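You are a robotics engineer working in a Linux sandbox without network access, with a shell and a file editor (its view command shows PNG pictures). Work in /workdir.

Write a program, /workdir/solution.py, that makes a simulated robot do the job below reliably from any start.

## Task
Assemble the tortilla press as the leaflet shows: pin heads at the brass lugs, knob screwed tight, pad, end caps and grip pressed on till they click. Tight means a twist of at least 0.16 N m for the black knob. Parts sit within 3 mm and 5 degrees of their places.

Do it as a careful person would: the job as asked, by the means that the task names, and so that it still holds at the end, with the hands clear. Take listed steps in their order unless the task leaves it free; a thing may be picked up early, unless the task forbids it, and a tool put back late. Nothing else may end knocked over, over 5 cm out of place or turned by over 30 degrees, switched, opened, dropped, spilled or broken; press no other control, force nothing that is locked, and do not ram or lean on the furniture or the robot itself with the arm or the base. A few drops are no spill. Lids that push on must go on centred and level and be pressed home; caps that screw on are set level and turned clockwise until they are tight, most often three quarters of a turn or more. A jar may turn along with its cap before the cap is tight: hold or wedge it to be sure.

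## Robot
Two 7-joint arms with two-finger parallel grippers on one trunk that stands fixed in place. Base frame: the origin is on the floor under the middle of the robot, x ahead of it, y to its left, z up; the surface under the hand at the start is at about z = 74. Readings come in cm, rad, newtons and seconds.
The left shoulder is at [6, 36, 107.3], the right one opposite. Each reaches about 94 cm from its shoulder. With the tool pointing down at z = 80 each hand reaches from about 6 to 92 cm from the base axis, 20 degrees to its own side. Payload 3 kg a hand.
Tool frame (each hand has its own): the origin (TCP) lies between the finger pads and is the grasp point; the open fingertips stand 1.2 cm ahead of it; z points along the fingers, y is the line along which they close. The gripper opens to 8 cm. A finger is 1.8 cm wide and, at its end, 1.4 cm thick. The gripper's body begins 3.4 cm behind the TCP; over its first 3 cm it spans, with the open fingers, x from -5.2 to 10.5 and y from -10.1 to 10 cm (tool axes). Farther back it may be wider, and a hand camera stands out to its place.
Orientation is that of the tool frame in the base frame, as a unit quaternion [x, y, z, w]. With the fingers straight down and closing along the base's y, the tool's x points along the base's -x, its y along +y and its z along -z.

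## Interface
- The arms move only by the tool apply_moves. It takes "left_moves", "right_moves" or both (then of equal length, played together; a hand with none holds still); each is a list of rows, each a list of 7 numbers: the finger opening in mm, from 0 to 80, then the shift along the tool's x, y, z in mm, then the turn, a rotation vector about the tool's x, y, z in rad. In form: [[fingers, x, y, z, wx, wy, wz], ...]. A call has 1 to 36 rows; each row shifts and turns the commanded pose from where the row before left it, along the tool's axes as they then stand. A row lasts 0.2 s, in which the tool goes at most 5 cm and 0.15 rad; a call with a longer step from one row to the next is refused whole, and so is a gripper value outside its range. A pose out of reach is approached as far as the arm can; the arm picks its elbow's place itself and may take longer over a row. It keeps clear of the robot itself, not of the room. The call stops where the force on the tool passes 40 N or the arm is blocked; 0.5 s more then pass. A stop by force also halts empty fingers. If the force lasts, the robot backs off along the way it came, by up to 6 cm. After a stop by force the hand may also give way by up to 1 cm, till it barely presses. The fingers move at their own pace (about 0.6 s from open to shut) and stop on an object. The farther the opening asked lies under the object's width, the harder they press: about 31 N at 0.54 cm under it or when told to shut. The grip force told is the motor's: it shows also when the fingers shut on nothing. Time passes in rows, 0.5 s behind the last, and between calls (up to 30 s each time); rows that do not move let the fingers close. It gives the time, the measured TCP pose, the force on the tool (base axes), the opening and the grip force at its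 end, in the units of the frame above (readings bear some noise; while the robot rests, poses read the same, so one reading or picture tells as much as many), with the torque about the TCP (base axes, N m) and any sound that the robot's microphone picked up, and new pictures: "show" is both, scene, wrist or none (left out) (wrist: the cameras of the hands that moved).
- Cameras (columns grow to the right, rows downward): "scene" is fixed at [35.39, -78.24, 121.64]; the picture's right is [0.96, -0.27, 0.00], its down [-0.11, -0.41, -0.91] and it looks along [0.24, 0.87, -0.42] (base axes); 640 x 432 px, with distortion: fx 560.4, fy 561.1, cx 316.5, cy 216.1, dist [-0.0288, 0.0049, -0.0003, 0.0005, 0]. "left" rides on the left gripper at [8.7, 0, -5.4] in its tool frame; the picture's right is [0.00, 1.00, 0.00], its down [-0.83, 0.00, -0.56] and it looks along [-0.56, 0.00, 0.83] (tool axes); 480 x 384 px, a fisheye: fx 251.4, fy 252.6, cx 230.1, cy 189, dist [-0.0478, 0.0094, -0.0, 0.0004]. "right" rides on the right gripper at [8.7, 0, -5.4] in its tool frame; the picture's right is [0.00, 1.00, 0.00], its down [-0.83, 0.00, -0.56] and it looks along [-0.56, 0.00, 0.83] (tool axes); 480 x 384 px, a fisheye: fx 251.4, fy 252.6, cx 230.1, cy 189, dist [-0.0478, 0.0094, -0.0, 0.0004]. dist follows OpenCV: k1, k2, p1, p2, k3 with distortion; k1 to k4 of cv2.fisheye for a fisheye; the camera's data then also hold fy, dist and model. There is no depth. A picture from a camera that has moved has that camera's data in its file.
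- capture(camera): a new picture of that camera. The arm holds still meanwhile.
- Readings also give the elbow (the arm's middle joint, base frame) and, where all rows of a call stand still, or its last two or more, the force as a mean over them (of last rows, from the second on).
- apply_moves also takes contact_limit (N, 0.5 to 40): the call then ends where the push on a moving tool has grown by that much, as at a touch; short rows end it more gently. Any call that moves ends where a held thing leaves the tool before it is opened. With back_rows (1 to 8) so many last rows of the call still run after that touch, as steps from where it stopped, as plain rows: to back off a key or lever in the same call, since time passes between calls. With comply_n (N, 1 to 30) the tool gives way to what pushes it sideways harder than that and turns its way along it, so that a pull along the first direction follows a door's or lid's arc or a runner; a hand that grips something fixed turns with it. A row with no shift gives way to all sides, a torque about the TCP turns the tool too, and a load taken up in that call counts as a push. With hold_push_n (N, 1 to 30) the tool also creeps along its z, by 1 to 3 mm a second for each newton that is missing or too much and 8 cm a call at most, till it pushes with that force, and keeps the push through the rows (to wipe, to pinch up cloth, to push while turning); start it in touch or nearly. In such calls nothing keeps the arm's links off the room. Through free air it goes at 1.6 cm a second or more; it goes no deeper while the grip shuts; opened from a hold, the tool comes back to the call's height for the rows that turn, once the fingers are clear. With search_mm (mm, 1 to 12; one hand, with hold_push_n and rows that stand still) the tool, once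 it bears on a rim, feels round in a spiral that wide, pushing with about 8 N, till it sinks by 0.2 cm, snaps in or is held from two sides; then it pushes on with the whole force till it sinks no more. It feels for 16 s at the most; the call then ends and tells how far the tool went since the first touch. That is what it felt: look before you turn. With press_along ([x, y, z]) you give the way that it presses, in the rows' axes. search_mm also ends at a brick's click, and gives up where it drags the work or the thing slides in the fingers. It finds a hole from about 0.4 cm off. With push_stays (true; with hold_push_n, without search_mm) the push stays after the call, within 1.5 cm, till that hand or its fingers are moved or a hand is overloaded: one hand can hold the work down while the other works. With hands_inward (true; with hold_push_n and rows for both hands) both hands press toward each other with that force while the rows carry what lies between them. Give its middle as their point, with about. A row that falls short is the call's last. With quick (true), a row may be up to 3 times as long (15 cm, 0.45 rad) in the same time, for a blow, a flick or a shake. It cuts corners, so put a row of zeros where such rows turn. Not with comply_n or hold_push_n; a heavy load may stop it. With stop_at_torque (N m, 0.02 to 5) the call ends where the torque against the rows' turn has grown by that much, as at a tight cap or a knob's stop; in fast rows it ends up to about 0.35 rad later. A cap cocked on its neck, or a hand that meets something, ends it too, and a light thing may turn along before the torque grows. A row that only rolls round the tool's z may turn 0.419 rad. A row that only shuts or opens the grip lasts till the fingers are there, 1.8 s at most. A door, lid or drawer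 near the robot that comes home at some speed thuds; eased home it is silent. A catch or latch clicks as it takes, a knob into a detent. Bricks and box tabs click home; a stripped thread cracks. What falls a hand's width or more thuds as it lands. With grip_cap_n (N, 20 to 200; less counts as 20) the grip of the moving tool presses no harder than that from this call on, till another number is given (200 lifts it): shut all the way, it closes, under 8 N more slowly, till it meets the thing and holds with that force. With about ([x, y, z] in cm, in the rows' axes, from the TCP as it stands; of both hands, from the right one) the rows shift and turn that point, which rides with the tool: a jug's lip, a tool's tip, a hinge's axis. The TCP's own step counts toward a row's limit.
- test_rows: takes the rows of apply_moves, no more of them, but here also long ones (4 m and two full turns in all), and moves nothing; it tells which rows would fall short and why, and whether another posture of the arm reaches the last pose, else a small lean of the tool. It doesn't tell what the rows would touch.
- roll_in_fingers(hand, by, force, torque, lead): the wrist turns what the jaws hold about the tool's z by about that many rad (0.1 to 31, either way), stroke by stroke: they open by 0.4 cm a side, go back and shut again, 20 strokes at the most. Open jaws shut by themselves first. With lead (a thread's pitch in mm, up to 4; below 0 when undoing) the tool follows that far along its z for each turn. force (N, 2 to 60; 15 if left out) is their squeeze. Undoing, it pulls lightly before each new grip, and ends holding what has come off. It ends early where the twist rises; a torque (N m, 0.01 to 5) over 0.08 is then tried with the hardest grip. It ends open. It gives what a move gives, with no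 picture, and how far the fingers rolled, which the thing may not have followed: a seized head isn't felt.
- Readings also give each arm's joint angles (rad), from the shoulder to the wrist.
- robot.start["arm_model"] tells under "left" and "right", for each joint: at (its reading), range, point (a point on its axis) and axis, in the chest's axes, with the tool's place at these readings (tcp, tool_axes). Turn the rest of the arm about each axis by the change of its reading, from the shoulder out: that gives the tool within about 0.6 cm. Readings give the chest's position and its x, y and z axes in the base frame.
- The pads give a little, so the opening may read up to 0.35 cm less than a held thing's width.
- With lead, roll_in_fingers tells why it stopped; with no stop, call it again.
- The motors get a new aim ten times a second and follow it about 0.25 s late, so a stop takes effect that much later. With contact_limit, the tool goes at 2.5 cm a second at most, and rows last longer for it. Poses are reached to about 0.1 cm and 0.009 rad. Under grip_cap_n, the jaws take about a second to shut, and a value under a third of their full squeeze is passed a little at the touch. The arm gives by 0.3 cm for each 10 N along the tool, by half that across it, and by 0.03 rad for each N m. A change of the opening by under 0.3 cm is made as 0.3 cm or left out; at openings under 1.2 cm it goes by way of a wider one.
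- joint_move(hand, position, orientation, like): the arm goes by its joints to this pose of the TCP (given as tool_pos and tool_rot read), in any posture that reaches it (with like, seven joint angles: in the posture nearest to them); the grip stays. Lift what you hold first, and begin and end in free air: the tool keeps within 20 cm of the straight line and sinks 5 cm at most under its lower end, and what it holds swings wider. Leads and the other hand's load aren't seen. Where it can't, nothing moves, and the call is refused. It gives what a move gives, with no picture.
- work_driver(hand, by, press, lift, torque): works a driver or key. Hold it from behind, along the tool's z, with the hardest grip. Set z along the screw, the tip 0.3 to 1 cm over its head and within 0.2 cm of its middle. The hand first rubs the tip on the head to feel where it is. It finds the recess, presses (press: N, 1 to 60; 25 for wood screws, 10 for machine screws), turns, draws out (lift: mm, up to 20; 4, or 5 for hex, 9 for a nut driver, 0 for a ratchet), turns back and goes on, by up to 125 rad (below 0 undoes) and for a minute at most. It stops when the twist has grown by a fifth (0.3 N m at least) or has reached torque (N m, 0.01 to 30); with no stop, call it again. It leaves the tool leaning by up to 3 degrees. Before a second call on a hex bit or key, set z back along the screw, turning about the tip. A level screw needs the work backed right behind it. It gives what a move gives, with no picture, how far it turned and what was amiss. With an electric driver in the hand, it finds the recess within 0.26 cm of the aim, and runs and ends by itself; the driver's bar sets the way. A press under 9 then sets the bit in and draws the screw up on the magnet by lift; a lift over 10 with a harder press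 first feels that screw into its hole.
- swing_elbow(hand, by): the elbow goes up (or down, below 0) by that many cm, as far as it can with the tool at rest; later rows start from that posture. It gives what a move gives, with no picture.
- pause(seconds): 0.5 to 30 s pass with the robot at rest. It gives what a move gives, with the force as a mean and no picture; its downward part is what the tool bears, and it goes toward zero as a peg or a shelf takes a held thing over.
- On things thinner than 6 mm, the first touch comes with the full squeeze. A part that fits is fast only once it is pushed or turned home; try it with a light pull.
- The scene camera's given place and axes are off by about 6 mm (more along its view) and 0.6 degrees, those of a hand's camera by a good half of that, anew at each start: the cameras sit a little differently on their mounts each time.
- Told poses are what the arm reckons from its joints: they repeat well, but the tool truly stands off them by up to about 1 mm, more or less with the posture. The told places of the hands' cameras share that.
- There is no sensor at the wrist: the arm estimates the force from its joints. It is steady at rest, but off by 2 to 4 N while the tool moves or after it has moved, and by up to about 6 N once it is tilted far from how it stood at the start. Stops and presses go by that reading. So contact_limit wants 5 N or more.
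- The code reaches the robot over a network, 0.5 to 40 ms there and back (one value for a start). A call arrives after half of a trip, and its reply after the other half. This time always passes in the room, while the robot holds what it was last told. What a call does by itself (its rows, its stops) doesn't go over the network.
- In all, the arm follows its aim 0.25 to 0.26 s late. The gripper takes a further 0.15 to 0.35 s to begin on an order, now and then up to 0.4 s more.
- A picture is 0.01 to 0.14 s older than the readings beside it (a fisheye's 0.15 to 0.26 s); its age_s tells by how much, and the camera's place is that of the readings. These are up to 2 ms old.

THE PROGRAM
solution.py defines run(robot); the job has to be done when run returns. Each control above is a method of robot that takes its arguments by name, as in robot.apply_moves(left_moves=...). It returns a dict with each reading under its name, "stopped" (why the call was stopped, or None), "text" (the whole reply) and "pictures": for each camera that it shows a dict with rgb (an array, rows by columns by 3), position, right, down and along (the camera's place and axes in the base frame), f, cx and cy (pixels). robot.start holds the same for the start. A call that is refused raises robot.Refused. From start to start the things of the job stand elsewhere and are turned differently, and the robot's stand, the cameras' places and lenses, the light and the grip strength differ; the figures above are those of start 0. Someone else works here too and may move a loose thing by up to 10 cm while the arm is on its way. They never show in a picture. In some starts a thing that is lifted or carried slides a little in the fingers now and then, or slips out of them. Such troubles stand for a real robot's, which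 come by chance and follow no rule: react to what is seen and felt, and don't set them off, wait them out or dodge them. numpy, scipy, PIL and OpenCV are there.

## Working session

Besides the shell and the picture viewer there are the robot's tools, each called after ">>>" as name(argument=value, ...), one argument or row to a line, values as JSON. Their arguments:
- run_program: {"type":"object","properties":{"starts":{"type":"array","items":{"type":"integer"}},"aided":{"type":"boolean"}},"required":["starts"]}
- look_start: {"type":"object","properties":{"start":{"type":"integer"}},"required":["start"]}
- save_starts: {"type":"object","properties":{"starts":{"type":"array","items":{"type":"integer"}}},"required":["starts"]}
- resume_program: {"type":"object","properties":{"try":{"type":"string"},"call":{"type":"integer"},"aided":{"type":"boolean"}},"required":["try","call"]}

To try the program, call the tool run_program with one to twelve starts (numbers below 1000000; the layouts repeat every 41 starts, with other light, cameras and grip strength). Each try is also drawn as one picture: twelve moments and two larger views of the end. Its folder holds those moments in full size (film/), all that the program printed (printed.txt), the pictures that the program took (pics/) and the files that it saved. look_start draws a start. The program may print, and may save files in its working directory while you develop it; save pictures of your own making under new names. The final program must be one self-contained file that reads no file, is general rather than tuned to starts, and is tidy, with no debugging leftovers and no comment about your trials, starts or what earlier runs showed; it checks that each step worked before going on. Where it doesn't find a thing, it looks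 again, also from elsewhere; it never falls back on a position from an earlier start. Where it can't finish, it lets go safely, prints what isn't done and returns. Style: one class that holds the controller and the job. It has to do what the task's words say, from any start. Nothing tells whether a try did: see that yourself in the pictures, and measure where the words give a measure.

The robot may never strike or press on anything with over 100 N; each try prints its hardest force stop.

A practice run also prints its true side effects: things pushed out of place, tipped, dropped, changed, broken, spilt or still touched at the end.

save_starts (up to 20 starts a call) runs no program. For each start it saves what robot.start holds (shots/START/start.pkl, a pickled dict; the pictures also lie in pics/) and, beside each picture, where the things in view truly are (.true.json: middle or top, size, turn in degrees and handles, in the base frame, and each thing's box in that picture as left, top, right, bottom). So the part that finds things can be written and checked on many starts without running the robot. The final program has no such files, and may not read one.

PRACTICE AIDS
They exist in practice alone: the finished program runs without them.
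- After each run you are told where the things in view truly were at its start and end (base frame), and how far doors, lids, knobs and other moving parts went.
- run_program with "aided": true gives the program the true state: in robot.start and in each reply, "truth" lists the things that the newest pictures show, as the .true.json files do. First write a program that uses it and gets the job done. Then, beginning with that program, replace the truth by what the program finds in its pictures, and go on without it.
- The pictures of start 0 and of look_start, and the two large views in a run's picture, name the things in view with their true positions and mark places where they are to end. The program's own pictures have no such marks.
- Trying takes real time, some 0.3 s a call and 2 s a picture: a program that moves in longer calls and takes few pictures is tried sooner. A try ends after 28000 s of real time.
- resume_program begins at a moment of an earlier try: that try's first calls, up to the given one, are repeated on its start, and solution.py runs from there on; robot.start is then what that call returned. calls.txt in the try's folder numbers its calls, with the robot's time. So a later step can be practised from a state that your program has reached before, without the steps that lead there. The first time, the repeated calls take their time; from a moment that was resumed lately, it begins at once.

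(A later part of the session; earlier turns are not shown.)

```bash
        except RuntimeError as setback:
            print(f"Not finished, as {setback}.")
        for hand in SIDE:
            self.park(hand)


def run(robot):
    PressAssembly(robot).run()
EOF
python3 - <<'EOF'
s=open('/workdir/src/b_seeing.py').read()
s=s.replace('''def refine(views, shape, pose, spread, axes=UPRIGHT, others=()):
    """The fit near a pose. spread holds cm along, then degrees about, the given axes."""
    pivot = shift(*carry(pose, shape.centre)) @ shift(*-axes[:3, 3]) @ axes
''','''def refine(views, shape, pose, spread, pivot=None, others=()):
    """The fit near a pose. spread refers to the frame pivot, or else to the room's axes at the shape's middle."""
    pivot = shift(*carry(pose, shape.centre)) if pivot is None else pivot
''')
open('/workdir/src/b_seeing.py','w').write(s)
s=open('/workdir/src/d_job.py').read()
s=s.replace("HELD, tool, pivot=tool)","HELD, tool)")
open('/workdir/src/d_job.py','w').write(s)
EOF
sed -i 's/\[(finger_shape(r\[h+._opening.\]),T)\])/[(finger_shape(r[h+"_opening"]),T)],h)/' dev/ut.py
cat > dev/tail.py <<'EOF'


# ================= DEV RECORDER (never part of the final file) =================
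import pickle, re, time, traceback, functools
np.set_printoptions(precision=2, suppress=True, linewidth=200)
_LOG = open('log.txt', 'w'); _S = SimpleNamespace(n=0, depth=0, truth=None, job=None, calls=0, views=0, t0=time.time())
def log(*a): print(' ' * _S.depth + ' '.join(str(x) for x in a), file=_LOG, flush=True)
_NAMES = {'press': 'press base', 'base': 'press base', 'lid': 'press lid', 'lever': 'press lever', 'grip': 'wooden grip', 'knob': 'black knob', 'pad': 'white pad', 'pin': 'steel pin', 'cap': 'black end cap'}
def _err(name, pose):
    ts = [t for t in (_S.truth or []) if t['name'] == _NAMES.get(name)]
    if not ts: return 'no truth'
    c = carry(pose, KINDS['base' if name == 'press' else name].shape.centre - ((0, 0, .6) if name in ('press', 'base') else 0))
    t = min(ts, key=lambda t: norm(c - t['centre']))
    return 'err %s dyaw %.1f tilt %s' % (c - t['centre'], (np.degrees(np.arctan2(pose[1, 0], pose[0, 0])) - t['yaw'] + 90) % 360 - 180, t['tilt'])
class _Robot:
    def __init__(s, r): s.r = r; s.start = r.start; s.Refused = r.Refused; _S.truth = r.start.get('truth')
    def __getattr__(s, name):
        def call(**kw):
            rep = getattr(s.r, name)(**kw); _S.calls += 1
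            if rep.get('pictures'): _S.truth = rep.get('truth')
            hand = kw.get('hand') or ('left' if 'left_moves' in kw else 'right')
            notes = [l[:150] for l in rep['text'].split('\n') if l.strip() and not re.match(r'(left_|right_|clock|chest|left joints|right joints|stops so|hardest|picture|truth)', l)]
            opts = {k: v for k, v in kw.items() if not k.endswith('moves') and k not in ('show', 'hand')}
            if notes or opts:
                log('.%d' % _S.calls, hand[0], name[:5], opts, 'at', np.array(rep[hand + '_tool_pos']), 'F', rep[hand + '_contact_force'], 'op', rep[hand + '_opening'], *notes)
            return rep
        return call
def _wrap(name):
    f = getattr(PressAssembly, name)
    @functools.wraps(f)
    def g(self, *a, **k):
        what = [getattr(x, 'name', x) for x in a if isinstance(x, str) or hasattr(x, 'name')]
        log('>', name, *what, '@%d' % _S.calls); _S.depth += 1
        try: return f(self, *a, **k)
        except RuntimeError as e:
            if not getattr(e, 'told', 0): log('!! SETBACK', e); e.told = 1
            raise
        finally: _S.depth -= 1
    setattr(PressAssembly, name, g)
for _n in 'survey calibrate locate place_base do_step pick put_down move_aside tip_over line_up lower push_on slide_in press_grip inspect click_cap screw_knob recover straighten nudge push_pin'.split():
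    if hasattr(PressAssembly, _n): _wrap(_n)
def _after(name):
    def deco(h):
        f = getattr(PressAssembly, name)
        def g(self, *a, **k):
            r = f(self, *a, **k); h(self, r, *a, **k); return r
        setattr(PressAssembly, name, g)
    return deco
@_after('view')
def _(self, v, hand):
    _S.views += 1; v.name = 'v%03d' % _S.views; p = dict(self.reading['pictures'][hand]); p['rgb'] = cv2.imencode('.png', p['rgb'])[1]
    state = dict(board=self.board, press=self.press and self.press.pose, fitted=[(q.name, q.place) for q in self.fitted], loose=[(q.name, q.pose) for q in self.loose],
                 held=self.held and (self.held.part.name, self.held.hand, self.held.hold), mount=self.mount[hand], hand=hand)
    pickle.dump(dict(pic=p, truth=_S.truth, read={k: x for k, x in self.reading.items() if k not in ('pictures', 'truth')}, state=state), open(v.name + '.pkl', 'wb'))
_refine = refine
def refine(*a, **k): _S.fit = _refine(*a, **k); return _S.fit
def _share(views, shape, pose, others=()): return '%s share %.2f' % ([v.name for v in views], judge(views, shape, pose, others).share)
@_after('track')
def _(self, r, part, views): log('track', part.name, _share(views, part.kind.shape, part.pose, self.bodies(part)), _err(part.name, part.pose))
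@_after('measure')
def _(self, r, part, views, *a): log('measure', part.name, [v.name for v in views], 'share %.2f' % _S.fit.share, 'misfit', self.misfit(part) * np.repeat([1, 57.3], 3), _err(part.name, self.press.pose @ part.place))
@_after('sense_hold')
def _(self, r, v): log('hold', _share([v], self.held.part.kind.shape, self.tool(v.hand) @ self.held.hold), min((untwist(self.held.hold @ g) * np.repeat([1, 57.3], 3) for g in self.held.part.kind.grasps), key=norm), _err(self.held.part.name, self.tool(v.hand) @ self.held.hold))
@_after('find')
def _(self, r, kind, views, *a, **k):
    name = next((n for n in KINDS if KINDS[n] is kind), 'press')
    log('find', name, views[-1].name, *['| share %.2f at %s h %.0f up %.2f %s' % (f.share, f.pose[:3, 3], heading(f.pose), f.pose[2, 2], _err(name, f.pose)) for f in r])
@_after('calibrate')
def _(self, r, hand): log('mount', untwist(self.mount[hand]) * np.repeat([1, 57.3], 3), _err('press', self.press.pose))
@_after('home_in')
def _(self, r, hand, goal): log('home_in', hand[0], untwist(inv(goal) @ self.tool(hand)) * np.repeat([1, 57.3], 3))
@_after('short_by')
def _(self, r, step): log('short_by %.2f' % r)
@_after('set_fingers')
def _(self, r, hand, op): log('fingers', hand[0], '%.1f' % op, r)
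def dev_run(job): job.run()
def run(robot):
    job = PressAssembly(_Robot(robot))
    try: dev_run(job)
    except Exception: log(traceback.format_exc()); print(traceback.format_exc()[-700:])
    log('calls', _S.calls, 'views', _S.views, 'clock', job.reading['clock'], 'real %.0f' % (time.time() - _S.t0))
    print('setbacks:', [l.strip()[11:] for l in open('log.txt') if '!! SETBACK' in l])
EOF
./mk.sh dev; python3 -c "import ast;ast.parse(open('solution.py').read())"; wc -l src/*.py
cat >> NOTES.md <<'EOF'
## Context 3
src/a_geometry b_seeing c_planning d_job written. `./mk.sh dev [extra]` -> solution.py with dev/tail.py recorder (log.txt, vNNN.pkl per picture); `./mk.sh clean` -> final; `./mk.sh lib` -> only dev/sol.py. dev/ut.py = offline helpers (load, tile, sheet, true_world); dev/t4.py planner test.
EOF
```

```text
  241 src/a_geometry.py
  207 src/b_seeing.py
  165 src/c_planning.py
  580 src/d_job.py
 1193 total
```

>>> run_program(
  starts=[38],
  aided=true,
)

```text
start 38: the program ran to its end; ended at 268 s after 78 calls; force stops 0; side effects: tp base on the floor; picture: runs/020_start38/film.png
truly, at the start (base frame, cm): press base middle [58.7, -6.3, 79.3], turned -89.0 degrees; press lid middle [63.6, 22.1, 76.9], turned 60.0 degrees; press lever middle [57.7, -41.8, 76.2], turned -89.0 degrees; steel pin middle [44.5, -27.8, 77.0], turned -179.0 degrees; steel pin middle [51.0, -27.7, 77.0], turned -179.0 degrees; white pad middle [43.8, -2.9, 76.3], turned 119.0 degrees; black knob middle [42.4, 27.3, 76.8], turned 28.0 degrees; wooden grip middle [64.4, -34.8, 76.7], turned -89.0 degrees; black end cap middle [59.9, -21.4, 76.2], turned 90.0 degrees; black end cap middle [66.0, -26.8, 76.2], turned 90.0 degrees; bamboo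 prep board middle [56.7, -6.4, 75.5], turned -89.0 degrees
truly, at the end (base frame, cm): press base middle [33.6, -20.1, 3.9], turned 99.0 degrees; press lid middle [63.6, 22.0, 76.9], turned 60.0 degrees; press lever middle [58.0, -41.8, 76.2], turned -89.0 degrees; steel pin middle [45.0, -27.8, 77.0], turned -179.0 degrees; steel pin middle [51.5, -27.7, 77.0], turned -179.0 degrees; white pad middle [43.9, -2.9, 76.3], turned 119.0 degrees; black knob middle [42.4, 27.3, 76.8], turned 29.0 degrees; wooden grip middle [64.7, -34.7, 76.7], turned -89.0 degrees; black end cap middle [60.1, -21.4, 76.2], turned 91.0 degrees; black end cap middle [66.2, -26.8, 76.2], turned 91.0 degrees
Not finished, as the base is nowhere to be seen.
setbacks: ['the left arm was held up', 'the left arm was held up', 'the left arm was held up', 'the left arm was held up', 'the left arm was held up', 'the left arm was held up', 'the base is nowhere to be seen']
```

```bash
cd /workdir; ls; ls runs | tail -5; ls runs/020_start38 | head -50; cat runs/020_start38/log.txt | head -150
```

```text
dev
m0.png
m1.png
mk.sh
pics
runs
shots
solution.py
src
start0
tab.py
017_start38
018_start22
018_start35
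019_start9
020_start38
calls.txt
film
film.png
log.txt
pics
printed.txt
solution.py
v001.pkl
v002.pkl
v003.pkl
v004.pkl
v005.pkl
v006.pkl
v007.pkl
v008.pkl
v009.pkl
v010.pkl
v011.pkl
v012.pkl
v013.pkl
v014.pkl
v015.pkl
v016.pkl
v017.pkl
v018.pkl
v019.pkl
v020.pkl
v021.pkl
v022.pkl
v023.pkl
v024.pkl
v025.pkl
v026.pkl
> survey @0
 find press v005 | share 0.44 at [58.78 -6.67 75.62] h 0 up 1.00 err [ 0.07 -0.38  0.22] dyaw -0.6 tilt 0
 find lid v005 | share 0.37 at [62.61 22.75 75.47] h 150 up 1.00 err [ 0.29 -0.11  0.07] dyaw -0.3 tilt 0
 find lever v005 | share 0.56 at [ 57.66 -42.02  76.17] h 1 up 1.00 err [-0.04 -0.22 -0.03] dyaw -0.2 tilt 90
 find grip v005 | share 0.65 at [ 64.39 -34.9   76.68] h 1 up 1.00 err [ 0.01 -0.1  -0.02] dyaw -0.2 tilt 90
 find knob v005 | share 0.62 at [42.19 27.5  75.42] h 120 up 1.00 err [-0.21  0.2   0.  ] dyaw 2.1 tilt 0
 find pad v005 | share 0.45 at [43.6  -3.06 75.41] h -153 up 1.00 err [-0.2  -0.16  0.01] dyaw -2.2 tilt 0
 find pin v005 | share 0.51 at [ 44.64 -30.29  76.3 ] h 88 up 1.00 err [ 0.21 -0.15 -0.93] dyaw 177.2 tilt 90 | share 0.40 at [ 51.08 -25.55  77.  ] h -90 up 1.00 err [ 0.07 -0.2   0.  ] dyaw -1.2 tilt 90
 find cap v005 | share 0.50 at [ 59.82 -21.57  76.2 ] h -80 up 1.00 err [-0.08 -0.18 -0.  ] dyaw 100.2 tilt 90 | share 0.44 at [ 65.86 -27.1   76.2 ] h -99 up 1.00 err [-0.15 -0.31 -0.  ] dyaw 80.9 tilt 90
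> place_base @8
 track press ['v006'] share 0.72 err [ 0.   -0.16  0.11] dyaw -0.2 tilt 0
 .12 r apply {'contact_limit': 9} at [69.1  -6.33 81.55] F [-0.5, 0.0, -0.2] op 6.3
 fingers r 0.0 4.3
 .14 r apply {'contact_limit': 25} at [66.75  8.36 82.25] F [-2.1, -0.2, -6.8] op 4.3
 fingers r 5.0 4.98
 > locate press @17
  .21 l apply {} at [59.5   1.12 91.51] F [0.5, 0.0, -0.2] op 8.0 heard: thud
  find press v008
  > survey @22
   .27 l apply {} at [42.68 26.68 96.81] F [0.0, 0.1, -0.9] op 8.0 the left forearm leant on something, up to 103 N stopped in row 5 (left hand): the arm was blocked (forearm on something outside); the commanded pose is now the measured one
   !! SETBACK the left arm was held up
> recover @27
> place_base @27
> calibrate right @27
 .28 l apply {} at [41.92 28.05 97.66] F [0.3, 0.0, -0.6] op 8.0 the left forearm leant on something, up to 51 N stopped in row 4 (left hand): the arm was blocked (forearm on something outside); the commanded pose is now the measured one
 !! SETBACK the left arm was held up
> recover @28
> calibrate right @28
 .29 l apply {} at [41.43 29.01 98.12] F [0.3, 0.4, -0.3] op 8.0 the left forearm leant on something, up to 49 N stopped in row 3 (left hand): the arm was blocked; the commanded pose is now the measured one
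 !! SETBACK the left arm was held up
> recover @29
> calibrate right @29
 .30 l apply {} at [40.64 30.49 98.98] F [0.2, 0.0, -0.8] op 8.0 the left forearm leant on something, up to 27 N stopped in row 4 (left hand): the arm was blocked; the commanded pose is now the measured one
 !! SETBACK the left arm was held up
> recover @30
> calibrate right @30
 .31 l apply {} at [ 39.7   32.39 100.37] F [-0.1, 0.8, -0.6] op 8.0 the left forearm leant on something, up to 79 N stopped in row 4 (left hand): the arm was blocked; the commanded pose is now the measured one
 !! SETBACK the left arm was held up
> recover @31
> calibrate right @31
 .32 l apply {} at [ 39.61  32.53 100.38] F [0.3, 0.9, -0.4] op 8.0 the left forearm leant on something, up to 19 N stopped in row 3 (left hand): the arm was blocked; the commanded pose is now the measured one
 !! SETBACK the left arm was held up
> recover @32
> calibrate right @32
 .33 l apply {} at [ 37.94  35.95 102.98] F [-0.5, -0.4, 0.6] op 8.0 the left forearm leant on something, up to 9 N
 .34 l joint {'position': [38.0, 36.0, 103.0], 'orientation': [0, 1, 0, 0], 'like': [0, -0.6, 0, 2.7, 0, 1.0, 0]} at [ 37.96  36.01 102.98] F [0.1, 0.7, 0.5] op 8.0 the left forearm leant on something, up to 9 N
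 > survey @43
  .45 r joint {'position': [38.0, -36.0, 103.0], 'orientation': [0, 1, 0, 0], 'like': [0, -0.6, 0, 2.7, 0, 1.0, 0]} at [ 38.02 -35.97 102.96] F [0.6, 0.6, -0.7] op 8.0
  find press v017
  find lid v017 | share 0.37 at [62.58 22.62 75.46] h 150 up 1.00 err [ 0.27 -0.13  0.06] dyaw -0.1 tilt 0
  find lever v017 | share 0.57 at [ 34.19 -39.15  74.8 ] h 90 up 1.00 err [-23.81   2.65  -1.4 ] dyaw 89.0 tilt 90
  find grip v017 | share 0.61 at [ 64.74 -34.79  76.69] h 0 up 1.00 err [ 0.06 -0.09 -0.01] dyaw -0.5 tilt 90
  find knob v017 | share 0.66 at [42.28 27.46 75.41] h 0 up 1.00 err [-0.12  0.16 -0.01] dyaw -119.0 tilt 0
  find pad v017 | share 0.47 at [43.77 -3.04 75.41] h -153 up 1.00 err [-0.13 -0.14  0.01] dyaw -1.5 tilt 0
  find pin v017 | share 0.55 at [ 44.97 -30.22  77.  ] h 90 up 1.00 err [-0.02 -0.07 -0.  ] dyaw 178.7 tilt 90 | share 0.40 at [ 52.   -25.29  76.3 ] h -87 up 1.00 err [ 0.63  0.07 -0.93] dyaw 2.2 tilt 90
  find cap v017 | share 0.50 at [ 60.01 -21.49  76.2 ] h -80 up 1.00 err [-0.09 -0.11 -0.  ] dyaw 98.9 tilt 90 | share 0.41 at [ 66.06 -26.77  76.2 ] h -99 up 1.00 err [-0.14  0.02 -0.  ] dyaw 80.4 tilt 90
  find press v020
  find lid v020 | share 0.47 at [62.33 22.58 75.63] h 150 up 1.00 err [ 0.03 -0.17  0.23] dyaw 0.0 tilt 0
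  find lever v020 | share 0.57 at [ 34.19 -39.15  74.8 ] h 90 up 1.00 err [-23.81   2.65  -1.4 ] dyaw 89.0 tilt 90
  find grip v020 | share 0.61 at [ 64.71 -34.82  76.67] h 1 up 1.00 err [ 0.02 -0.12 -0.03] dyaw -0.2 tilt 90
  find knob v020 | share 0.66 at [42.28 27.46 75.41] h 0 up 1.00 err [-0.12  0.16 -0.01] dyaw -119.0 tilt 0
  find pad v020 | share 0.47 at [43.77 -3.04 75.41] h -153 up 1.00 err [-0.13 -0.14  0.01] dyaw -1.5 tilt 0
  find pin v020 | share 0.55 at [ 44.97 -30.22  77.  ] h 90 up 1.00 err [-0.02 -0.07 -0.  ] dyaw 178.7 tilt 90 | share 0.46 at [ 51.53 -30.13  77.02] h 91 up 1.00 err [-0.01 -0.08  0.02] dyaw 179.9 tilt 90
  find cap v020 | share 0.55 at [ 60.05 -21.5   76.19] h -80 up 1.00 err [-0.05 -0.11 -0.01] dyaw 99.2 tilt 90 | share 0.50 at [ 66.17 -26.88  76.19] h 98 up 1.00 err [-0.04 -0.06 -0.01] dyaw -83.1 tilt 90
  find press v023
  find lid v023 | share 0.43 at [62.4  22.59 75.6 ] h 150 up 1.00 err [ 0.1  -0.16  0.2 ] dyaw 0.1 tilt 0
  find lever v023 | share 0.57 at [ 57.99 -42.02  76.16] h 1 up 1.00 err [-0.01 -0.22 -0.04] dyaw 0.1 tilt 90
  find grip v023
  find knob v023 | share 0.60 at [42.26 27.47 75.45] h -160 up 1.00 err [-0.14  0.17  0.04] dyaw 81.1 tilt 0
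  find pad v023 | share 0.63 at [43.72 -2.99 75.45] h 33 up 1.00 err [-0.18 -0.09  0.05] dyaw -175.8 tilt 0
  find pin v023 | share 0.51 at [ 51.43 -30.18  76.99] h 91 up 1.00 err [-0.09 -0.13 -0.01] dyaw 179.6 tilt 90 | share 0.49 at [ 44.95 -30.33  77.03] h 91 up 1.00 err [-0.08 -0.18  0.03] dyaw 179.6 tilt 90
  find cap v023 | share 0.53 at [ 66.2  -26.92  76.19] h -82 up 1.00 err [ 0.   -0.13 -0.01] dyaw 97.0 tilt 90 | share 0.52 at [ 60.09 -21.49  76.2 ] h -80 up 1.00 err [-0.01 -0.11 -0.  ] dyaw 99.4 tilt 90
  find press v026
  find lid v026 | share 0.43 at [62.14 22.85 75.5 ] h 151 up 1.00 err [-0.16  0.12  0.11] dyaw 0.8 tilt 0
  find lever v026 | share 0.57 at [ 57.99 -42.02  76.16] h 1 up 1.00 err [-0.01 -0.22 -0.04] dyaw 0.1 tilt 90
  find grip v026 | share 0.61 at [ 64.74 -34.85  76.65] h 1 up 1.00 err [ 0.05 -0.15 -0.05] dyaw -0.2 tilt 90
  find knob v026 | share 0.46 at [42.27 27.46 75.42] h 120 up 1.00 err [-0.13  0.16  0.01] dyaw 1.1 tilt 0
  find pad v026 | share 0.63 at [43.72 -2.99 75.45] h -147 up 1.00 err [-0.18 -0.09  0.05] dyaw 4.2 tilt 0
  find pin v026 | share 0.56 at [ 51.54 -30.37  76.3 ] h 91 up 1.00 err [ 0.02 -0.33 -0.93] dyaw 179.5 tilt 90 | share 0.55 at [ 44.98 -30.24  76.99] h 90 up 1.00 err [-0.02 -0.09 -0.01] dyaw 179.0 tilt 90
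  find cap v026 | share 0.52 at [ 66.22 -26.87  76.19] h 97 up 1.00 err [ 0.02 -0.05 -0.01] dyaw -83.9 tilt 90 | share 0.52 at [ 60.09 -21.49  76.19] h -81 up 1.00 err [-0.01 -0.1  -0.01] dyaw 97.8 tilt 90
  !! SETBACK the base is nowhere to be seen
> recover @76
calls 78 views 26 clock 267.7 real 288
```

```bash
cd /workdir; cat src/a_geometry.py src/b_seeing.py
```

```text
"""Assembles the tortilla press in the leaflet's order, guided by the two hand cameras.

Lengths are in cm and angles in degrees; a pose is a 4 x 4 matrix. Parts are found by fitting
their edges to the pictures. A step that goes wrong raises RuntimeError and is taken up again.
"""
from itertools import product
from types import SimpleNamespace

import cv2
import numpy as np
from numpy.linalg import inv, norm
from scipy.spatial.transform import Rotation

X, Y, Z = range(3)


# ---------------------------------------------------------------- poses and solids

def unit(v):
    return v / (norm(v, axis=-1, keepdims=True) + 1e-12)


def shift(x=0.0, y=0.0, z=0.0):
    pose = np.eye(4)
    pose[:3, 3] = x, y, z
    return pose


def twist(vector):
    """The pose made of a shift and a rotation vector in rad."""
    pose = shift(*vector[:3])
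    pose[:3, :3] = Rotation.from_rotvec(vector[3:]).as_matrix()
    return pose


def untwist(pose):
    return np.r_[pose[:3, 3], Rotation.from_matrix(pose[:3, :3]).as_rotvec()]


def turn(axis, degrees):
    return twist(np.eye(6)[3 + axis] * np.radians(degrees))


def carry(pose, points):
    """Points of a frame in its parent's; a stack of poses gives a stack of point sets."""
    return np.asarray(points) @ pose[..., :3, :3].swapaxes(-1, -2) + (pose[:3, 3] if pose.ndim == 2 else pose[..., None, :3, 3])


def heading(pose):
    return np.degrees(np.arctan2(-pose[..., 0, 1], pose[..., 1, 1]))


def level(pose):
    return shift(*pose[:3, 3]) @ turn(Z, heading(pose))


def apart(a, b):
    return norm(a[:2, 3] - b[:2, 3])


def circle(radius, n, centre=(0, 0), phase=0.0):
    angles = (np.arange(n) + phase) * 2 * np.pi / n
    return np.array(centre) + radius * np.column_stack([np.cos(angles), np.sin(angles)])


def loft(axis, *sections):
    """A convex solid through (height, outline) sections that are stacked along an axis."""
    return np.array([np.insert(np.array(outline, float), axis, h, axis=1) for h, outline in sections])


def rectangle(x0, x1, y0, y1):
    return [(x0, y0), (x1, y0), (x1, y1), (x0, y1)]


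def prism(axis, outline, low, high):
    return loft(axis, (low, outline), (high, outline))


def box(x0, x1, y0, y1, z0, z1):
    return prism(Z, rectangle(x0, x1, y0, y1), z0, z1)


def lathe(axis, profile, n=24, centre=(0, 0)):
    return loft(axis, *[(h, circle(radius, n, centre)) for h, radius in profile])


def ring(axis, height, facing, radius, centre=(0, 0), n=16):
    """A round mark on a face, such as the rim of a hole."""
    return loft(axis, (height + 0.03 * facing, circle(radius, n, centre)))[0], np.eye(3)[axis] * facing


def make_shape(solids, rings=(), step=0.25):
    """Points along all edges, with the faces that meet there, and the solids' bounding planes."""
    edges, planes = [], []
    for index, solid in enumerate(solids):
        following = np.roll(solid, -1, axis=1)
        middles = (solid[:-1] + following[1:]) / 2
        sides = unit(np.cross(following[1:] - solid[:-1], solid[1:] - following[:-1]))
        sides *= np.sign(((middles - solid.mean((0, 1))) * sides).sum(-1))[..., None]
        end = unit(np.cross(solid[0, 1] - solid[0, 0], solid[0, 2] - solid[0, 1]))
        end *= np.sign(end @ (solid[-1, 0] - solid[0, 0]))
        faces = np.concatenate([0 * sides[:1] - end, sides, 0 * sides[:1] + end])
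        edges += [(solid, following, faces[:-1], faces[1:], index),
                  (solid[:-1], solid[1:], sides, np.roll(sides, 1, axis=1), index)]
        normals = np.vstack([-end, end, sides.reshape(-1, 3)])
        planes.append((normals, (normals * np.vstack([solid[0, 0], solid[-1, 0], middles.reshape(-1, 3)])).sum(1)))
    edges += [(rim, np.roll(rim, -1, axis=0), 0 * rim + facing, 0 * rim + facing, -1) for rim, facing in rings]
    start, stop, front, back = (np.vstack([edge[k].reshape(-1, 3) for edge in edges]) for k in range(4))
    owner = np.concatenate([np.full(edge[0].size // 3, edge[4]) for edge in edges])
    length = norm(stop - start, axis=1)
    count = np.maximum(1, np.round(length / step)).astype(int)
    of = np.repeat(np.arange(len(start)), count)
    along = np.concatenate([(np.arange(n) + 0.5) / n for n in count])
    centre = (start.min(0) + start.max(0)) / 2
    return SimpleNamespace(
        points=start[of] + (stop - start)[of] * along[:, None], tangent=unit(stop - start)[of],
        length=(length / count)[of], front=front[of], back=back[of], owner=owner[of],
        crease=(((front * back).sum(1) < 0.8) | (owner < 0))[of], planes=planes, solids=solids, rings=rings, corners=start,
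        centre=centre, radius=norm(start - centre, axis=1).max())


def hidden(shape, points, eye, owner=None, grow=0.02):
    """Which of the points the shape hides from the eye; all in the shape's own frame."""
    result = np.zeros(len(points), bool)
    if (norm(np.cross(unit(points - eye), shape.centre - eye), axis=1) < shape.radius + grow).any():
        for index, (normals, offsets) in enumerate(shape.planes):
            rate = (eye - points) @ normals.T + 1e-9
            crossing = (offsets + grow - points @ normals.T) / rate
            enters, leaves = np.where(rate < 0, crossing, 0).max(1, initial=0), np.where(rate > 0, crossing, 1).min(1, initial=1)
            result |= (enters < leaves) & (owner != index)
    return result


def finger_shape(opening):
    """Both fingers in the tool frame."""
    def section(side, inner, outer):
        return rectangle(-0.92, 0.92, side * (opening / 2 + inner), side * (opening / 2 + outer))
    return make_shape([loft(Z, (low, section(side, *below)), (high, section(side, *above))) for side in (-1, 1)
                       for low, below, high, above in ((-0.8, (0, 1.6), 1.1, (0, 1.4)), (-2.2, (1.7, 3.0), -0.6, (0.3, 1.7)),
                                                       (-3.4, (1.7, 3.1), -2.2, (1.7, 3.0)))], step=0.6)


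# ---------------------------------------------------------------- the kit

TABLE, BOARD = 74.0, 75.4                # heights of the table top and of the board's top
BOARD_HALF = np.array([18.0, 41.0])
LUG, LUG_SIDE = 10.42, 2.14              # a lug's distance from the base's middle, and its outer face
SHORT, TALL = shift(-LUG, 0, 3.87), shift(LUG, 0, 6.6)
STUD = (-2.0, -5.2)
UPRIGHT = np.eye(4)
DOWN = turn(Y, 180)                      # the tool pointing down, its camera toward -x

# How a part's colour stands out from wood, as weights of log(G), log(R/G) and log(G/B).
RED, BLACK, WHITE = (0, 2.5, 0), (-1.5, 0, -0.5), (1, -1, -3)
STEEL, BROWN, PALE = (0, -2, -4), (-2, 3, 0), (3, 3.5, -1)


def base_shape():
    solids = [lathe(Z, [(1.2, 8.5), (2.35, 8.5)], 72), box(LUG - 0.75, LUG + 0.75, -0.86, 0.86, 2.15, 5.77)]
    rings = [ring(Z, 2.37, 1, 8.23, n=72)]
    for x, _, z in (SHORT[:3, 3], TALL[:3, 3]):
        solids.append(box(np.sign(x) * 8, x + np.sign(x) * 1.2, -LUG_SIDE, LUG_SIDE, 1.2, 2.15))
        arch = [(x - 1.2, 2.15), (x + 1.2, 2.15), *circle(1.2, 24, (x, z))[:13]]
        for side in (-1, 1):
            solids.append(prism(Y, arch, side * 0.86, side * LUG_SIDE))
            rings += [ring(Y, side * LUG_SIDE, side, 0.43, (x, z)), ring(Y, side * 0.86, -side, 0.43, (x, z))]
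    return make_shape(solids, rings)


def lid_shape():
    solids = [lathe(Z, [(0, 8.5), (0.8, 8.5)], 72), lathe(Z, [(0.8, 7.5), (0.95, 7.5)], 72),
              box(-7, 7, -0.8, 0.8, 0.95, 2.73), box(-LUG + 1.07, -7, -0.8, 0.8, 1.0, 2.18),
              box(-LUG - 1.07, -LUG + 1.07, -0.8, 0.8, 0.38, 2.52), lathe(Z, [(0.95, 0.3), (2.05, 0.3)], 16, STUD)]
    solids += [box(x - 0.22, x + 0.22, -0.8, 0.8, 2.73, 3.0) for x in (-2.33, 1.35)]
    return make_shape(solids, [ring(Y, side * 0.8, side, 0.43, (-LUG, 1.45)) for side in (-1, 1)])


def kind(shape, colour, outline, posts, rests, grasp=(0, 0, 0), width=0.0, yaws=(0, 180), even=False):
    """A kind of part. outline: its length and width from above; posts: (x, y, radius, top) of upright
    cylinders that hold it; rests: (height, roll, pitch) of the ways it may lie, the wanted one first;
    grasp: where the TCP takes it, width: the opening then, and yaws: the hand's turns on it, the best
    first; even: whether it is the same for all those turns."""
    return SimpleNamespace(
        shape=shape, colour=np.array(colour, np.float32), outline=outline, posts=np.array(posts, float), width=width,
        rests=[shift(z=height) @ turn(X, roll) @ turn(Y, pitch) for height, roll, pitch in rests], even=even,
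        grasps=np.array([shift(*grasp) @ turn(Z, yaw) @ DOWN for yaw in yaws]))


KINDS = {
    "board": kind(make_shape([box(-18, 18, -41, 41, -1.4, 0)], step=1.0), PALE, (82, 36), [], [(0, 0, 0)]),
    "base": kind(base_shape(), STEEL, (16, 16),
                 [(0, 0, 8.5, 2.4)] + [(x, y, 1.7, z + 1.2) for x, _, z in (SHORT[:3, 3], TALL[:3, 3]) for y in (-1, 1)],
                 [(0, 0, 0)]),
    "lid": kind(lid_shape(), RED, (16, 16), [(0, 0, 8.5, 1)] + [(x, 0, 1.3, 3) for x in np.linspace(-LUG, 6, 6)],
                [(0, 0, 0)], (-0.6, 0, 2.3), 1.6),
    "pin": kind(make_shape([lathe(X, [(-1.1, 0.9), (0, 0.9)]), lathe(X, [(0, 0.38), (5.3, 0.38), (5.8, 0.17)])]),
                STEEL, (7.4, 1.2), [(-0.5, 0, 1.1, 0.9), (2, 0, 0.8, 0.4), (4.8, 0, 1, 0.4)],
                [(1.6, 0, 0), (0.9, 0, 5.6), (1.1, 0, -90)], (-0.95, 0, 0.4), 1.7),
    "cap": kind(make_shape([prism(X, circle(0.924, 6), -0.9, 0.9)], [ring(X, 0.9, 1, 0.4)], 0.15),
                BLACK, (2.1, 2.1), [(0, 0, 1.3, 0.8)], [(0.8, 0, 0), (0.9, 0, 90), (0.9, 0, -90)],
                (-0.15, 0, 0.55), 1.72, (180, 0)),
    "pad": kind(make_shape([box(-1.5, 1.5, -1.15, 1.15, 1.25, 1.8), box(-1.5, 1.5, -1.15, -0.85, 0, 1.25),
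                            box(-1.5, 1.5, 0.85, 1.15, 0, 1.25)], step=0.2),
                WHITE, (3, 3), [(0, 0, 1.9, 1.8)], [(0, 0, 0), (1.15, 90, 0), (1.8, 180, 0), (1.5, 0, 90)],
                (0, 0, 1.7), 2.25, even=True),
    "knob": kind(make_shape([lathe(Z, [(0.7, 1.57), (2.55, 1.57), (2.8, 1.35)]), lathe(Z, [(0, 1.0), (0.7, 1.0)])],
                            [ring(Z, 0, -1, 0.35)]),
                 BLACK, (3.4, 3.4), [(0, 0, 1.7, 2.8)], [(0, 0, 0), (1.57, 90, 0), (2.8, 180, 0)],
                 (0, 0, 2.0), 3.17, range(0, 360, 45), even=True),
    "lever": kind(make_shape([box(-7.4, 11.4, -0.8, 0.8, -0.8, 0.8), lathe(X, [(-11.4, 0.3), (-11, 0.55), (-7.4, 0.55)])],
                             [ring(Y, side * 0.8, side, 0.43, (LUG, 0)) for side in (-1, 1)]),
                  STEEL, (23, 1.8), [(x, 0, 1.3, 0.8) for x in np.linspace(-LUG, LUG, 9)], [(0.8, 0, 0)],
                  (3.0, 0, 0.55), 1.58),
    "grip": kind(make_shape([prism(X, circle(1.407, 8, phase=0.5), -4.25, 4.25)], [ring(X, 4.25, 1, 0.6)]),
                 BROWN, (8.8, 2.8), [(x, 0, 1.8, 1.3) for x in (-3, 0, 3)], [(1.3, 0, 0), (4.25, 0, 90), (4.25, 0, -90)],
                 (0.5, 0, 0.3), 2.57),
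}
CRADLE = np.array([(1.0, 0, 1.2, 0.2), (4.3, 0, 1.2, 0.2)])     # the posts on which a pin waits


def step(name, host, seat, way, entry, joint):
    """A step of the leaflet: the part goes along way, in its own axes, to the seat on its host. It first meets
    the host entry cm before that; joint is that place. seat and joint are in the base's frame."""
    return SimpleNamespace(name=name, kind=KINDS[name], host=host, seat=seat, way=np.array(way), entry=entry, joint=joint)


def hinge(lug):
    return [step("pin", "base", lug @ shift(y=-LUG_SIDE) @ turn(Z, 90), AHEAD, 5.8, lug),
            step("cap", "base", lug @ shift(y=3.51) @ turn(Z, -90), AHEAD, 1.05, lug)]


AHEAD, BELOW = (1, 0, 0), (0, 0, -1)
LID, LEVER = shift(z=2.4), shift(z=6.6)
STEPS = [step("lid", "base", LID, BELOW, 2.3, SHORT),
         *hinge(SHORT),
         step("pad", "lid", LID @ shift(-0.5, 0, 1.48), BELOW, 1.55, LID @ shift(-0.5, 0, 2.7)),
         step("knob", "lid", LID @ shift(*STUD, 1.45), BELOW, 0.6, LID @ shift(*STUD, 2)),
         step("lever", "base", LEVER, BELOW, 2.0, TALL),
         *hinge(TALL),
         step("grip", "lever", LEVER @ shift(-11.65), AHEAD, 4.0, LEVER @ shift(-11.4))]
BACKSTOP = shift(LUG + 2.25, 0, 6.0)     # where a second hand stands behind the tall lugs


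# ---------------------------------------------------------------- seeing

# How far a part may be from its guessed pose: cm along, then degrees about, three axes.
LYING, FITTED, HELD = (1, 1, 0.1, 0.3, 0.3, 8), (0.2, 0.2, 0.1, 0.5, 0.5, 1.5), (0.12, 0.08, 0.3, 1, 3, 0.5)
SEEN = 0.36                              # the share of its edges by which a part counts as found


def make_view(picture, mount, screens, hand):
    """A hand camera's picture, ready for measuring. mount corrects the camera's told pose, and screens
    are the (shape, pose) pairs that stand in its way."""
    rgb = picture["rgb"].astype(np.float32)
    red, green, blue = cv2.split(np.log(cv2.GaussianBlur(rgb, (0, 0), 0.8) + 6))
    told = np.eye(4)
    told[:3] = np.column_stack([picture[key] for key in ("right", "down", "along", "position")])
    return SimpleNamespace(
        camera=told @ mount, focal=np.array([picture["f"], picture["fy"]]), bend=[*picture["dist"][::-1], 1],
        centre=np.array([picture["cx"], picture["cy"]]), tints=cv2.merge([green, red - green, green - blue]),
        tones=cv2.GaussianBlur(np.sqrt(rgb + 8) * 16, (0, 0), 0.6), screens=list(screens), hand=hand, flows={})


def project(view, pose, points):
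    """The pixels of points that are given in the frame pose."""
    points = carry(inv(view.camera) @ pose, points)
    radius = np.hypot(points[..., :1], points[..., 1:2]) + 1e-9
    angle = np.arctan2(radius, points[..., 2:])
    return points[..., :2] * angle * np.polyval(view.bend, angle ** 2) / radius * view.focal + view.centre


def in_frame(view, pixels):
    """Which pixels lie in the lens's circle and clear of the gripper's body."""
    offset = pixels - view.centre
    return ((norm(offset, axis=-1) < 232) & (offset[..., 1] < 168 - offset[..., 0] ** 2 / 1000)
            & (pixels.min(-1) > 5) & (pixels[..., 0] < view.tones.shape[1] - 6))


def sample(image, pixels, how=cv2.INTER_LINEAR):
    return cv2.remap(image, pixels.astype(np.float32), None, how)


def cover(view, bodies, margin):
    """A mask of the pixels that the placed shapes take up."""
    mask = np.zeros(view.tones.shape[:2], np.uint8)
    for shape, pose in bodies:
        pixels = project(view, pose, shape.points).clip(-2000, 2000).astype(np.int32)
        for solid in range(len(shape.planes)):
            cv2.fillConvexPoly(mask, cv2.convexHull(pixels[shape.owner == solid]), 1)
    return cv2.dilate(mask, np.ones((2 * margin + 1,) * 2, np.uint8))


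def outline(view, shape, pose, others=()):
    """The edge points of a placed shape that a view shows, with their pixels, normals and weights."""
    eye = carry(inv(pose), view.camera[:3, 3])
    ray = unit(eye - shape.points)
    front, back = (ray * shape.front).sum(1), (ray * shape.back).sum(1)
    rim = front * back < 0
    index = np.flatnonzero(rim | (shape.crease & (np.minimum(front, back) > 0.15)))
    index = index[in_frame(view, project(view, pose, shape.points[index]))]
    index = index[~hidden(shape, shape.points[index], eye, shape.owner[index])]
    for other, other_pose in [*view.screens, *others]:
        relative = inv(other_pose) @ pose
        index = index[~hidden(other, carry(relative, shape.points[index]), carry(relative, eye), grow=0.06)]
    points = shape.points[index]
    pixels = project(view, pose, points)
    stroke = project(view, pose, points + shape.tangent[index] * shape.length[index, None]) - pixels
    return SimpleNamespace(points=points, pixels=pixels, normals=unit(stroke[:, ::-1] * [-1, 1]),
                           weights=norm(stroke, axis=1) * np.where(rim[index], 1, 0.5))


def agreement(view, pixels, normals, blur):
    """From -1 to 1: how clearly the picture has an edge with these normals at these pixels."""
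    if blur not in view.flows:
        smooth = cv2.GaussianBlur(view.tones, (0, 0), blur)
        across, down = cv2.Sobel(smooth, -1, 1, 0), cv2.Sobel(smooth, -1, 0, 1)
        xx, yy, xy = (across * across).sum(2), (down * down).sum(2), (across * down).sum(2)
        view.flows[blur] = cv2.merge([xx - yy, 2 * xy]) / (xx + yy + 6 * np.median(xx + yy))[..., None]
    doubled = np.column_stack([normals[:, 0] ** 2 - normals[:, 1] ** 2, 2 * normals.prod(1)])
    return (sample(view.flows[blur], pixels) * doubled).sum(-1)


def snap(view, edge, reach):
    """How far along its normal each edge point finds the picture's edge, and how clear that is."""
    steps = np.arange(-reach - 1, reach + 1.1, 0.5)
    line = edge.pixels[:, None] + steps[:, None] * edge.normals[:, None]
    beside = edge.normals[:, None, ::-1] * [-1, 1]
    profile = sum(sample(view.tones, line + k * beside, cv2.INTER_CUBIC) for k in (-1, 0, 1))
    slope = norm(profile[:, 2:] - profile[:, :-2], axis=2)
    before, here, after, steps = slope[:, :-2], slope[:, 1:-1], slope[:, 2:], steps[2:-2]
    merit = ((here >= before) & (here > after)) * np.sqrt(here) * np.exp(-(steps / reach) ** 2)
    best = np.arange(len(merit)), merit.argmax(1)
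    offset = steps[best[1]] + (before - after)[best] / np.minimum((before - 2 * here + after)[best], -1e-3) / 4
    found = edge.pixels + offset[:, None] * edge.normals
    return offset, agreement(view, found[None], edge.normals, 0.7)[0].clip(0) * (merit[best] > 0)


def adjust(views, shape, place, spread, others=(), reaches=(6, 4, 3, 2, 2)):
    """Finds the values that lay a shape's edges on the pictures. place(values, k) is the shape's pose
    in view k; spread tells how far each value may plausibly lie from 0."""
    values, prior = np.zeros(len(spread)), np.diag(1 / np.square(spread))
    for reach in reaches:
        slopes, misses, weights = [np.zeros((0, len(spread)))], [[]], [[]]
        for k, view in enumerate(views):
            edge = outline(view, shape, place(values, k), others)
            if len(edge.points):
                offset, clarity = snap(view, edge, reach)
                moved = [project(view, place(values + step, k), edge.points) for step in np.eye(len(values)) * 1e-4]
                slopes.append(((np.array(moved) - edge.pixels) * edge.normals).sum(2).T / 1e-4)
                misses.append(offset)
                weights.append(clarity * edge.weights / 12)
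        slopes, misses, weights = np.vstack(slopes), np.concatenate(misses), np.concatenate(weights)
        change = np.zeros(len(values))
        for _ in range(5):
            trusted = slopes.T * weights / (1 + ((misses - slopes @ change) * 4 / reach) ** 2)
            change = np.linalg.solve(trusted @ slopes + prior, trusted @ misses - prior @ values)
        values += change
    return values


def judge(views, shape, pose, others=()):
    """A fit: the pose, the share of its edges that the pictures show, and the evidence for it."""
    found = length = 0.0
    for view in views:
        edge = outline(view, shape, pose, others)
        if len(edge.points):
            offset, clarity = snap(view, edge, 2)
            found += edge.weights @ (clarity * np.exp(-offset ** 2 / 3))
            length += edge.weights.sum()
    return SimpleNamespace(pose=pose, share=found / (length + 15), evidence=found - 0.3 * length)


def refine(views, shape, pose, spread, pivot=None, others=()):
    """The fit near a pose. spread refers to the frame pivot, or else to the room's axes at the shape's middle."""
    pivot = shift(*carry(pose, shape.centre)) if pivot is None else pivot
    inner = inv(pivot) @ pose
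    values = adjust(views, shape, lambda values, k: pivot @ twist(values) @ inner,
                    np.r_[spread[:3], np.radians(spread[3:])], others)
    return judge(views, shape, pivot @ twist(values) @ inner, others)


def search(views, shape, poses, moves, others=()):
    """Each pose shifted by that of the moves which suits the pictures best; the most promising first."""
    results = []
    for pose in poses:
        total, length = np.zeros(len(moves)), 15.0
        for view in views:
            edge = outline(view, shape, pose, others)
            if len(edge.points):
                slopes = np.array([project(view, shift(*step) @ pose, edge.points) - edge.pixels for step in np.eye(3) / 2])
                blur = np.clip(round(0.2 * np.median(norm(slopes, axis=2).max(0)), 0), 1, 2)
                total += agreement(view, edge.pixels + np.tensordot(moves * 2, slopes, 1), edge.normals, blur) @ edge.weights
                length += edge.weights.sum()
        results.append((total.max() / length, shift(*moves[total.argmax()]) @ pose))
    return [pose for _, pose in sorted(results, key=lambda result: -result[0])]


def lattice(reach, step, axes=np.eye(3)[:2]):
    """Shifts on a square grid in the plane of two axes."""
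    ticks = np.arange(-round(reach / step), round(reach / step) + 1) * step
    return np.array(list(product(ticks, ticks))) @ axes


def spots(views, kind, frame, half, step, bodies=()):
    """The likeliest places for a kind of part in the plane of a frame, by its colour and size from above."""
    grid = np.stack(np.meshgrid(*(np.arange(-h, h, step) for h in half), [0], indexing="ij"), -1)[:, :, 0]
    total, weight = np.zeros((2, *grid.shape[:2]))
    for view in views:
        pixels = project(view, frame, grid)
        clear = in_frame(view, pixels) & (sample(cover(view, [*view.screens, *bodies], 2), pixels, cv2.INTER_NEAREST) == 0)
        if clear.any():
            tint = sample(view.tints, pixels) @ kind.colour
            nearness = clear * (30 / norm(carry(frame, grid) - view.camera[:3, 3], axis=-1)) ** 6
            total += nearness * (tint - np.median(tint[clear]))
            weight += nearness
    known, top = (weight > 0).astype(np.float32), (total / (weight + 1e-9)).astype(np.float32)
    length, width = kind.outline
    band = np.clip(width / 2, 0.8, 2.5)
    ticks = step * np.arange(-(count := int((np.hypot(length, width) / 2 + band) / step)), count + 1)
    offsets = np.stack(np.meshgrid(ticks, ticks, [0], indexing="ij"), -1)[:, :, 0]
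    best = np.full(top.shape, -9.0)
    for yaw in np.linspace(0, 180, 1 + int(min(2 * (length - width) / band, 45)), endpoint=False):
        u, v, _ = carry(turn(Z, -yaw), offsets).transpose(2, 0, 1)
        past_end, past_side = np.abs(u) - length / 2, np.abs(v) - width / 2
        outside = np.hypot(u, v) - width / 2 if length == width else np.maximum(past_end, past_side)
        sector = np.where(past_end > past_side, u > 0, 2 + (v > 0))
        zones = [(outside <= 0) & (outside > -2 * band)] + [(outside > 0) & (outside < band) & (sector == k) for k in range(4)]
        amounts, shares = (np.array([cv2.filter2D(image, -1, zone / zone.sum(), borderType=cv2.BORDER_CONSTANT) for zone in zones])
                           for image in (top, known))
        means = amounts / np.maximum(shares, 0.3)
        best = np.maximum(best, (means[0] - (means[1:].max(0) + means[1:].mean(0)) / 2) * shares[0].clip(0, 0.6) / 0.6)
    size = 2 * int(min(max(width, 0.4 * length), 10) / step / 2 + 2) + 1
    peaks = [tuple(peak) for peak in np.argwhere(best == cv2.dilate(best, np.ones((size, size))))]
    return sorted(((best[peak], carry(frame, grid[peak])) for peak in peaks), key=lambda spot: -spot[0])


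def settle(views, kind, point, ground, others=()):
    """The best fit of a part that lies about at a point, among all its ways to lie and turn."""
    shape, starts = kind.shape, []
    eye = min((view.camera[:3, 3] for view in views), key=lambda eye: norm(eye - point))
    for rest, yaw in product(kind.rests, np.linspace(0, 360, int(max(18, 8 * min(shape.radius, 15))), endpoint=False)):
        lying = shift(z=ground) @ turn(Z, yaw) @ rest
        centre = carry(lying, shape.centre)
        starts.append(shift(*(eye + (point - eye) * (centre - eye)[Z] / (point - eye)[Z] - centre)) @ lying)
    reach = 1.1 + 0.12 * min(shape.radius, 15)
    likely = search(views, shape, starts, lattice(reach, reach / 7), others)
    fits = [refine(views, shape, pose, LYING, others=others) for pose in likely[:12 if shape.radius < 5 else 4]]
    return max(fits, key=lambda fit: fit.evidence)
```

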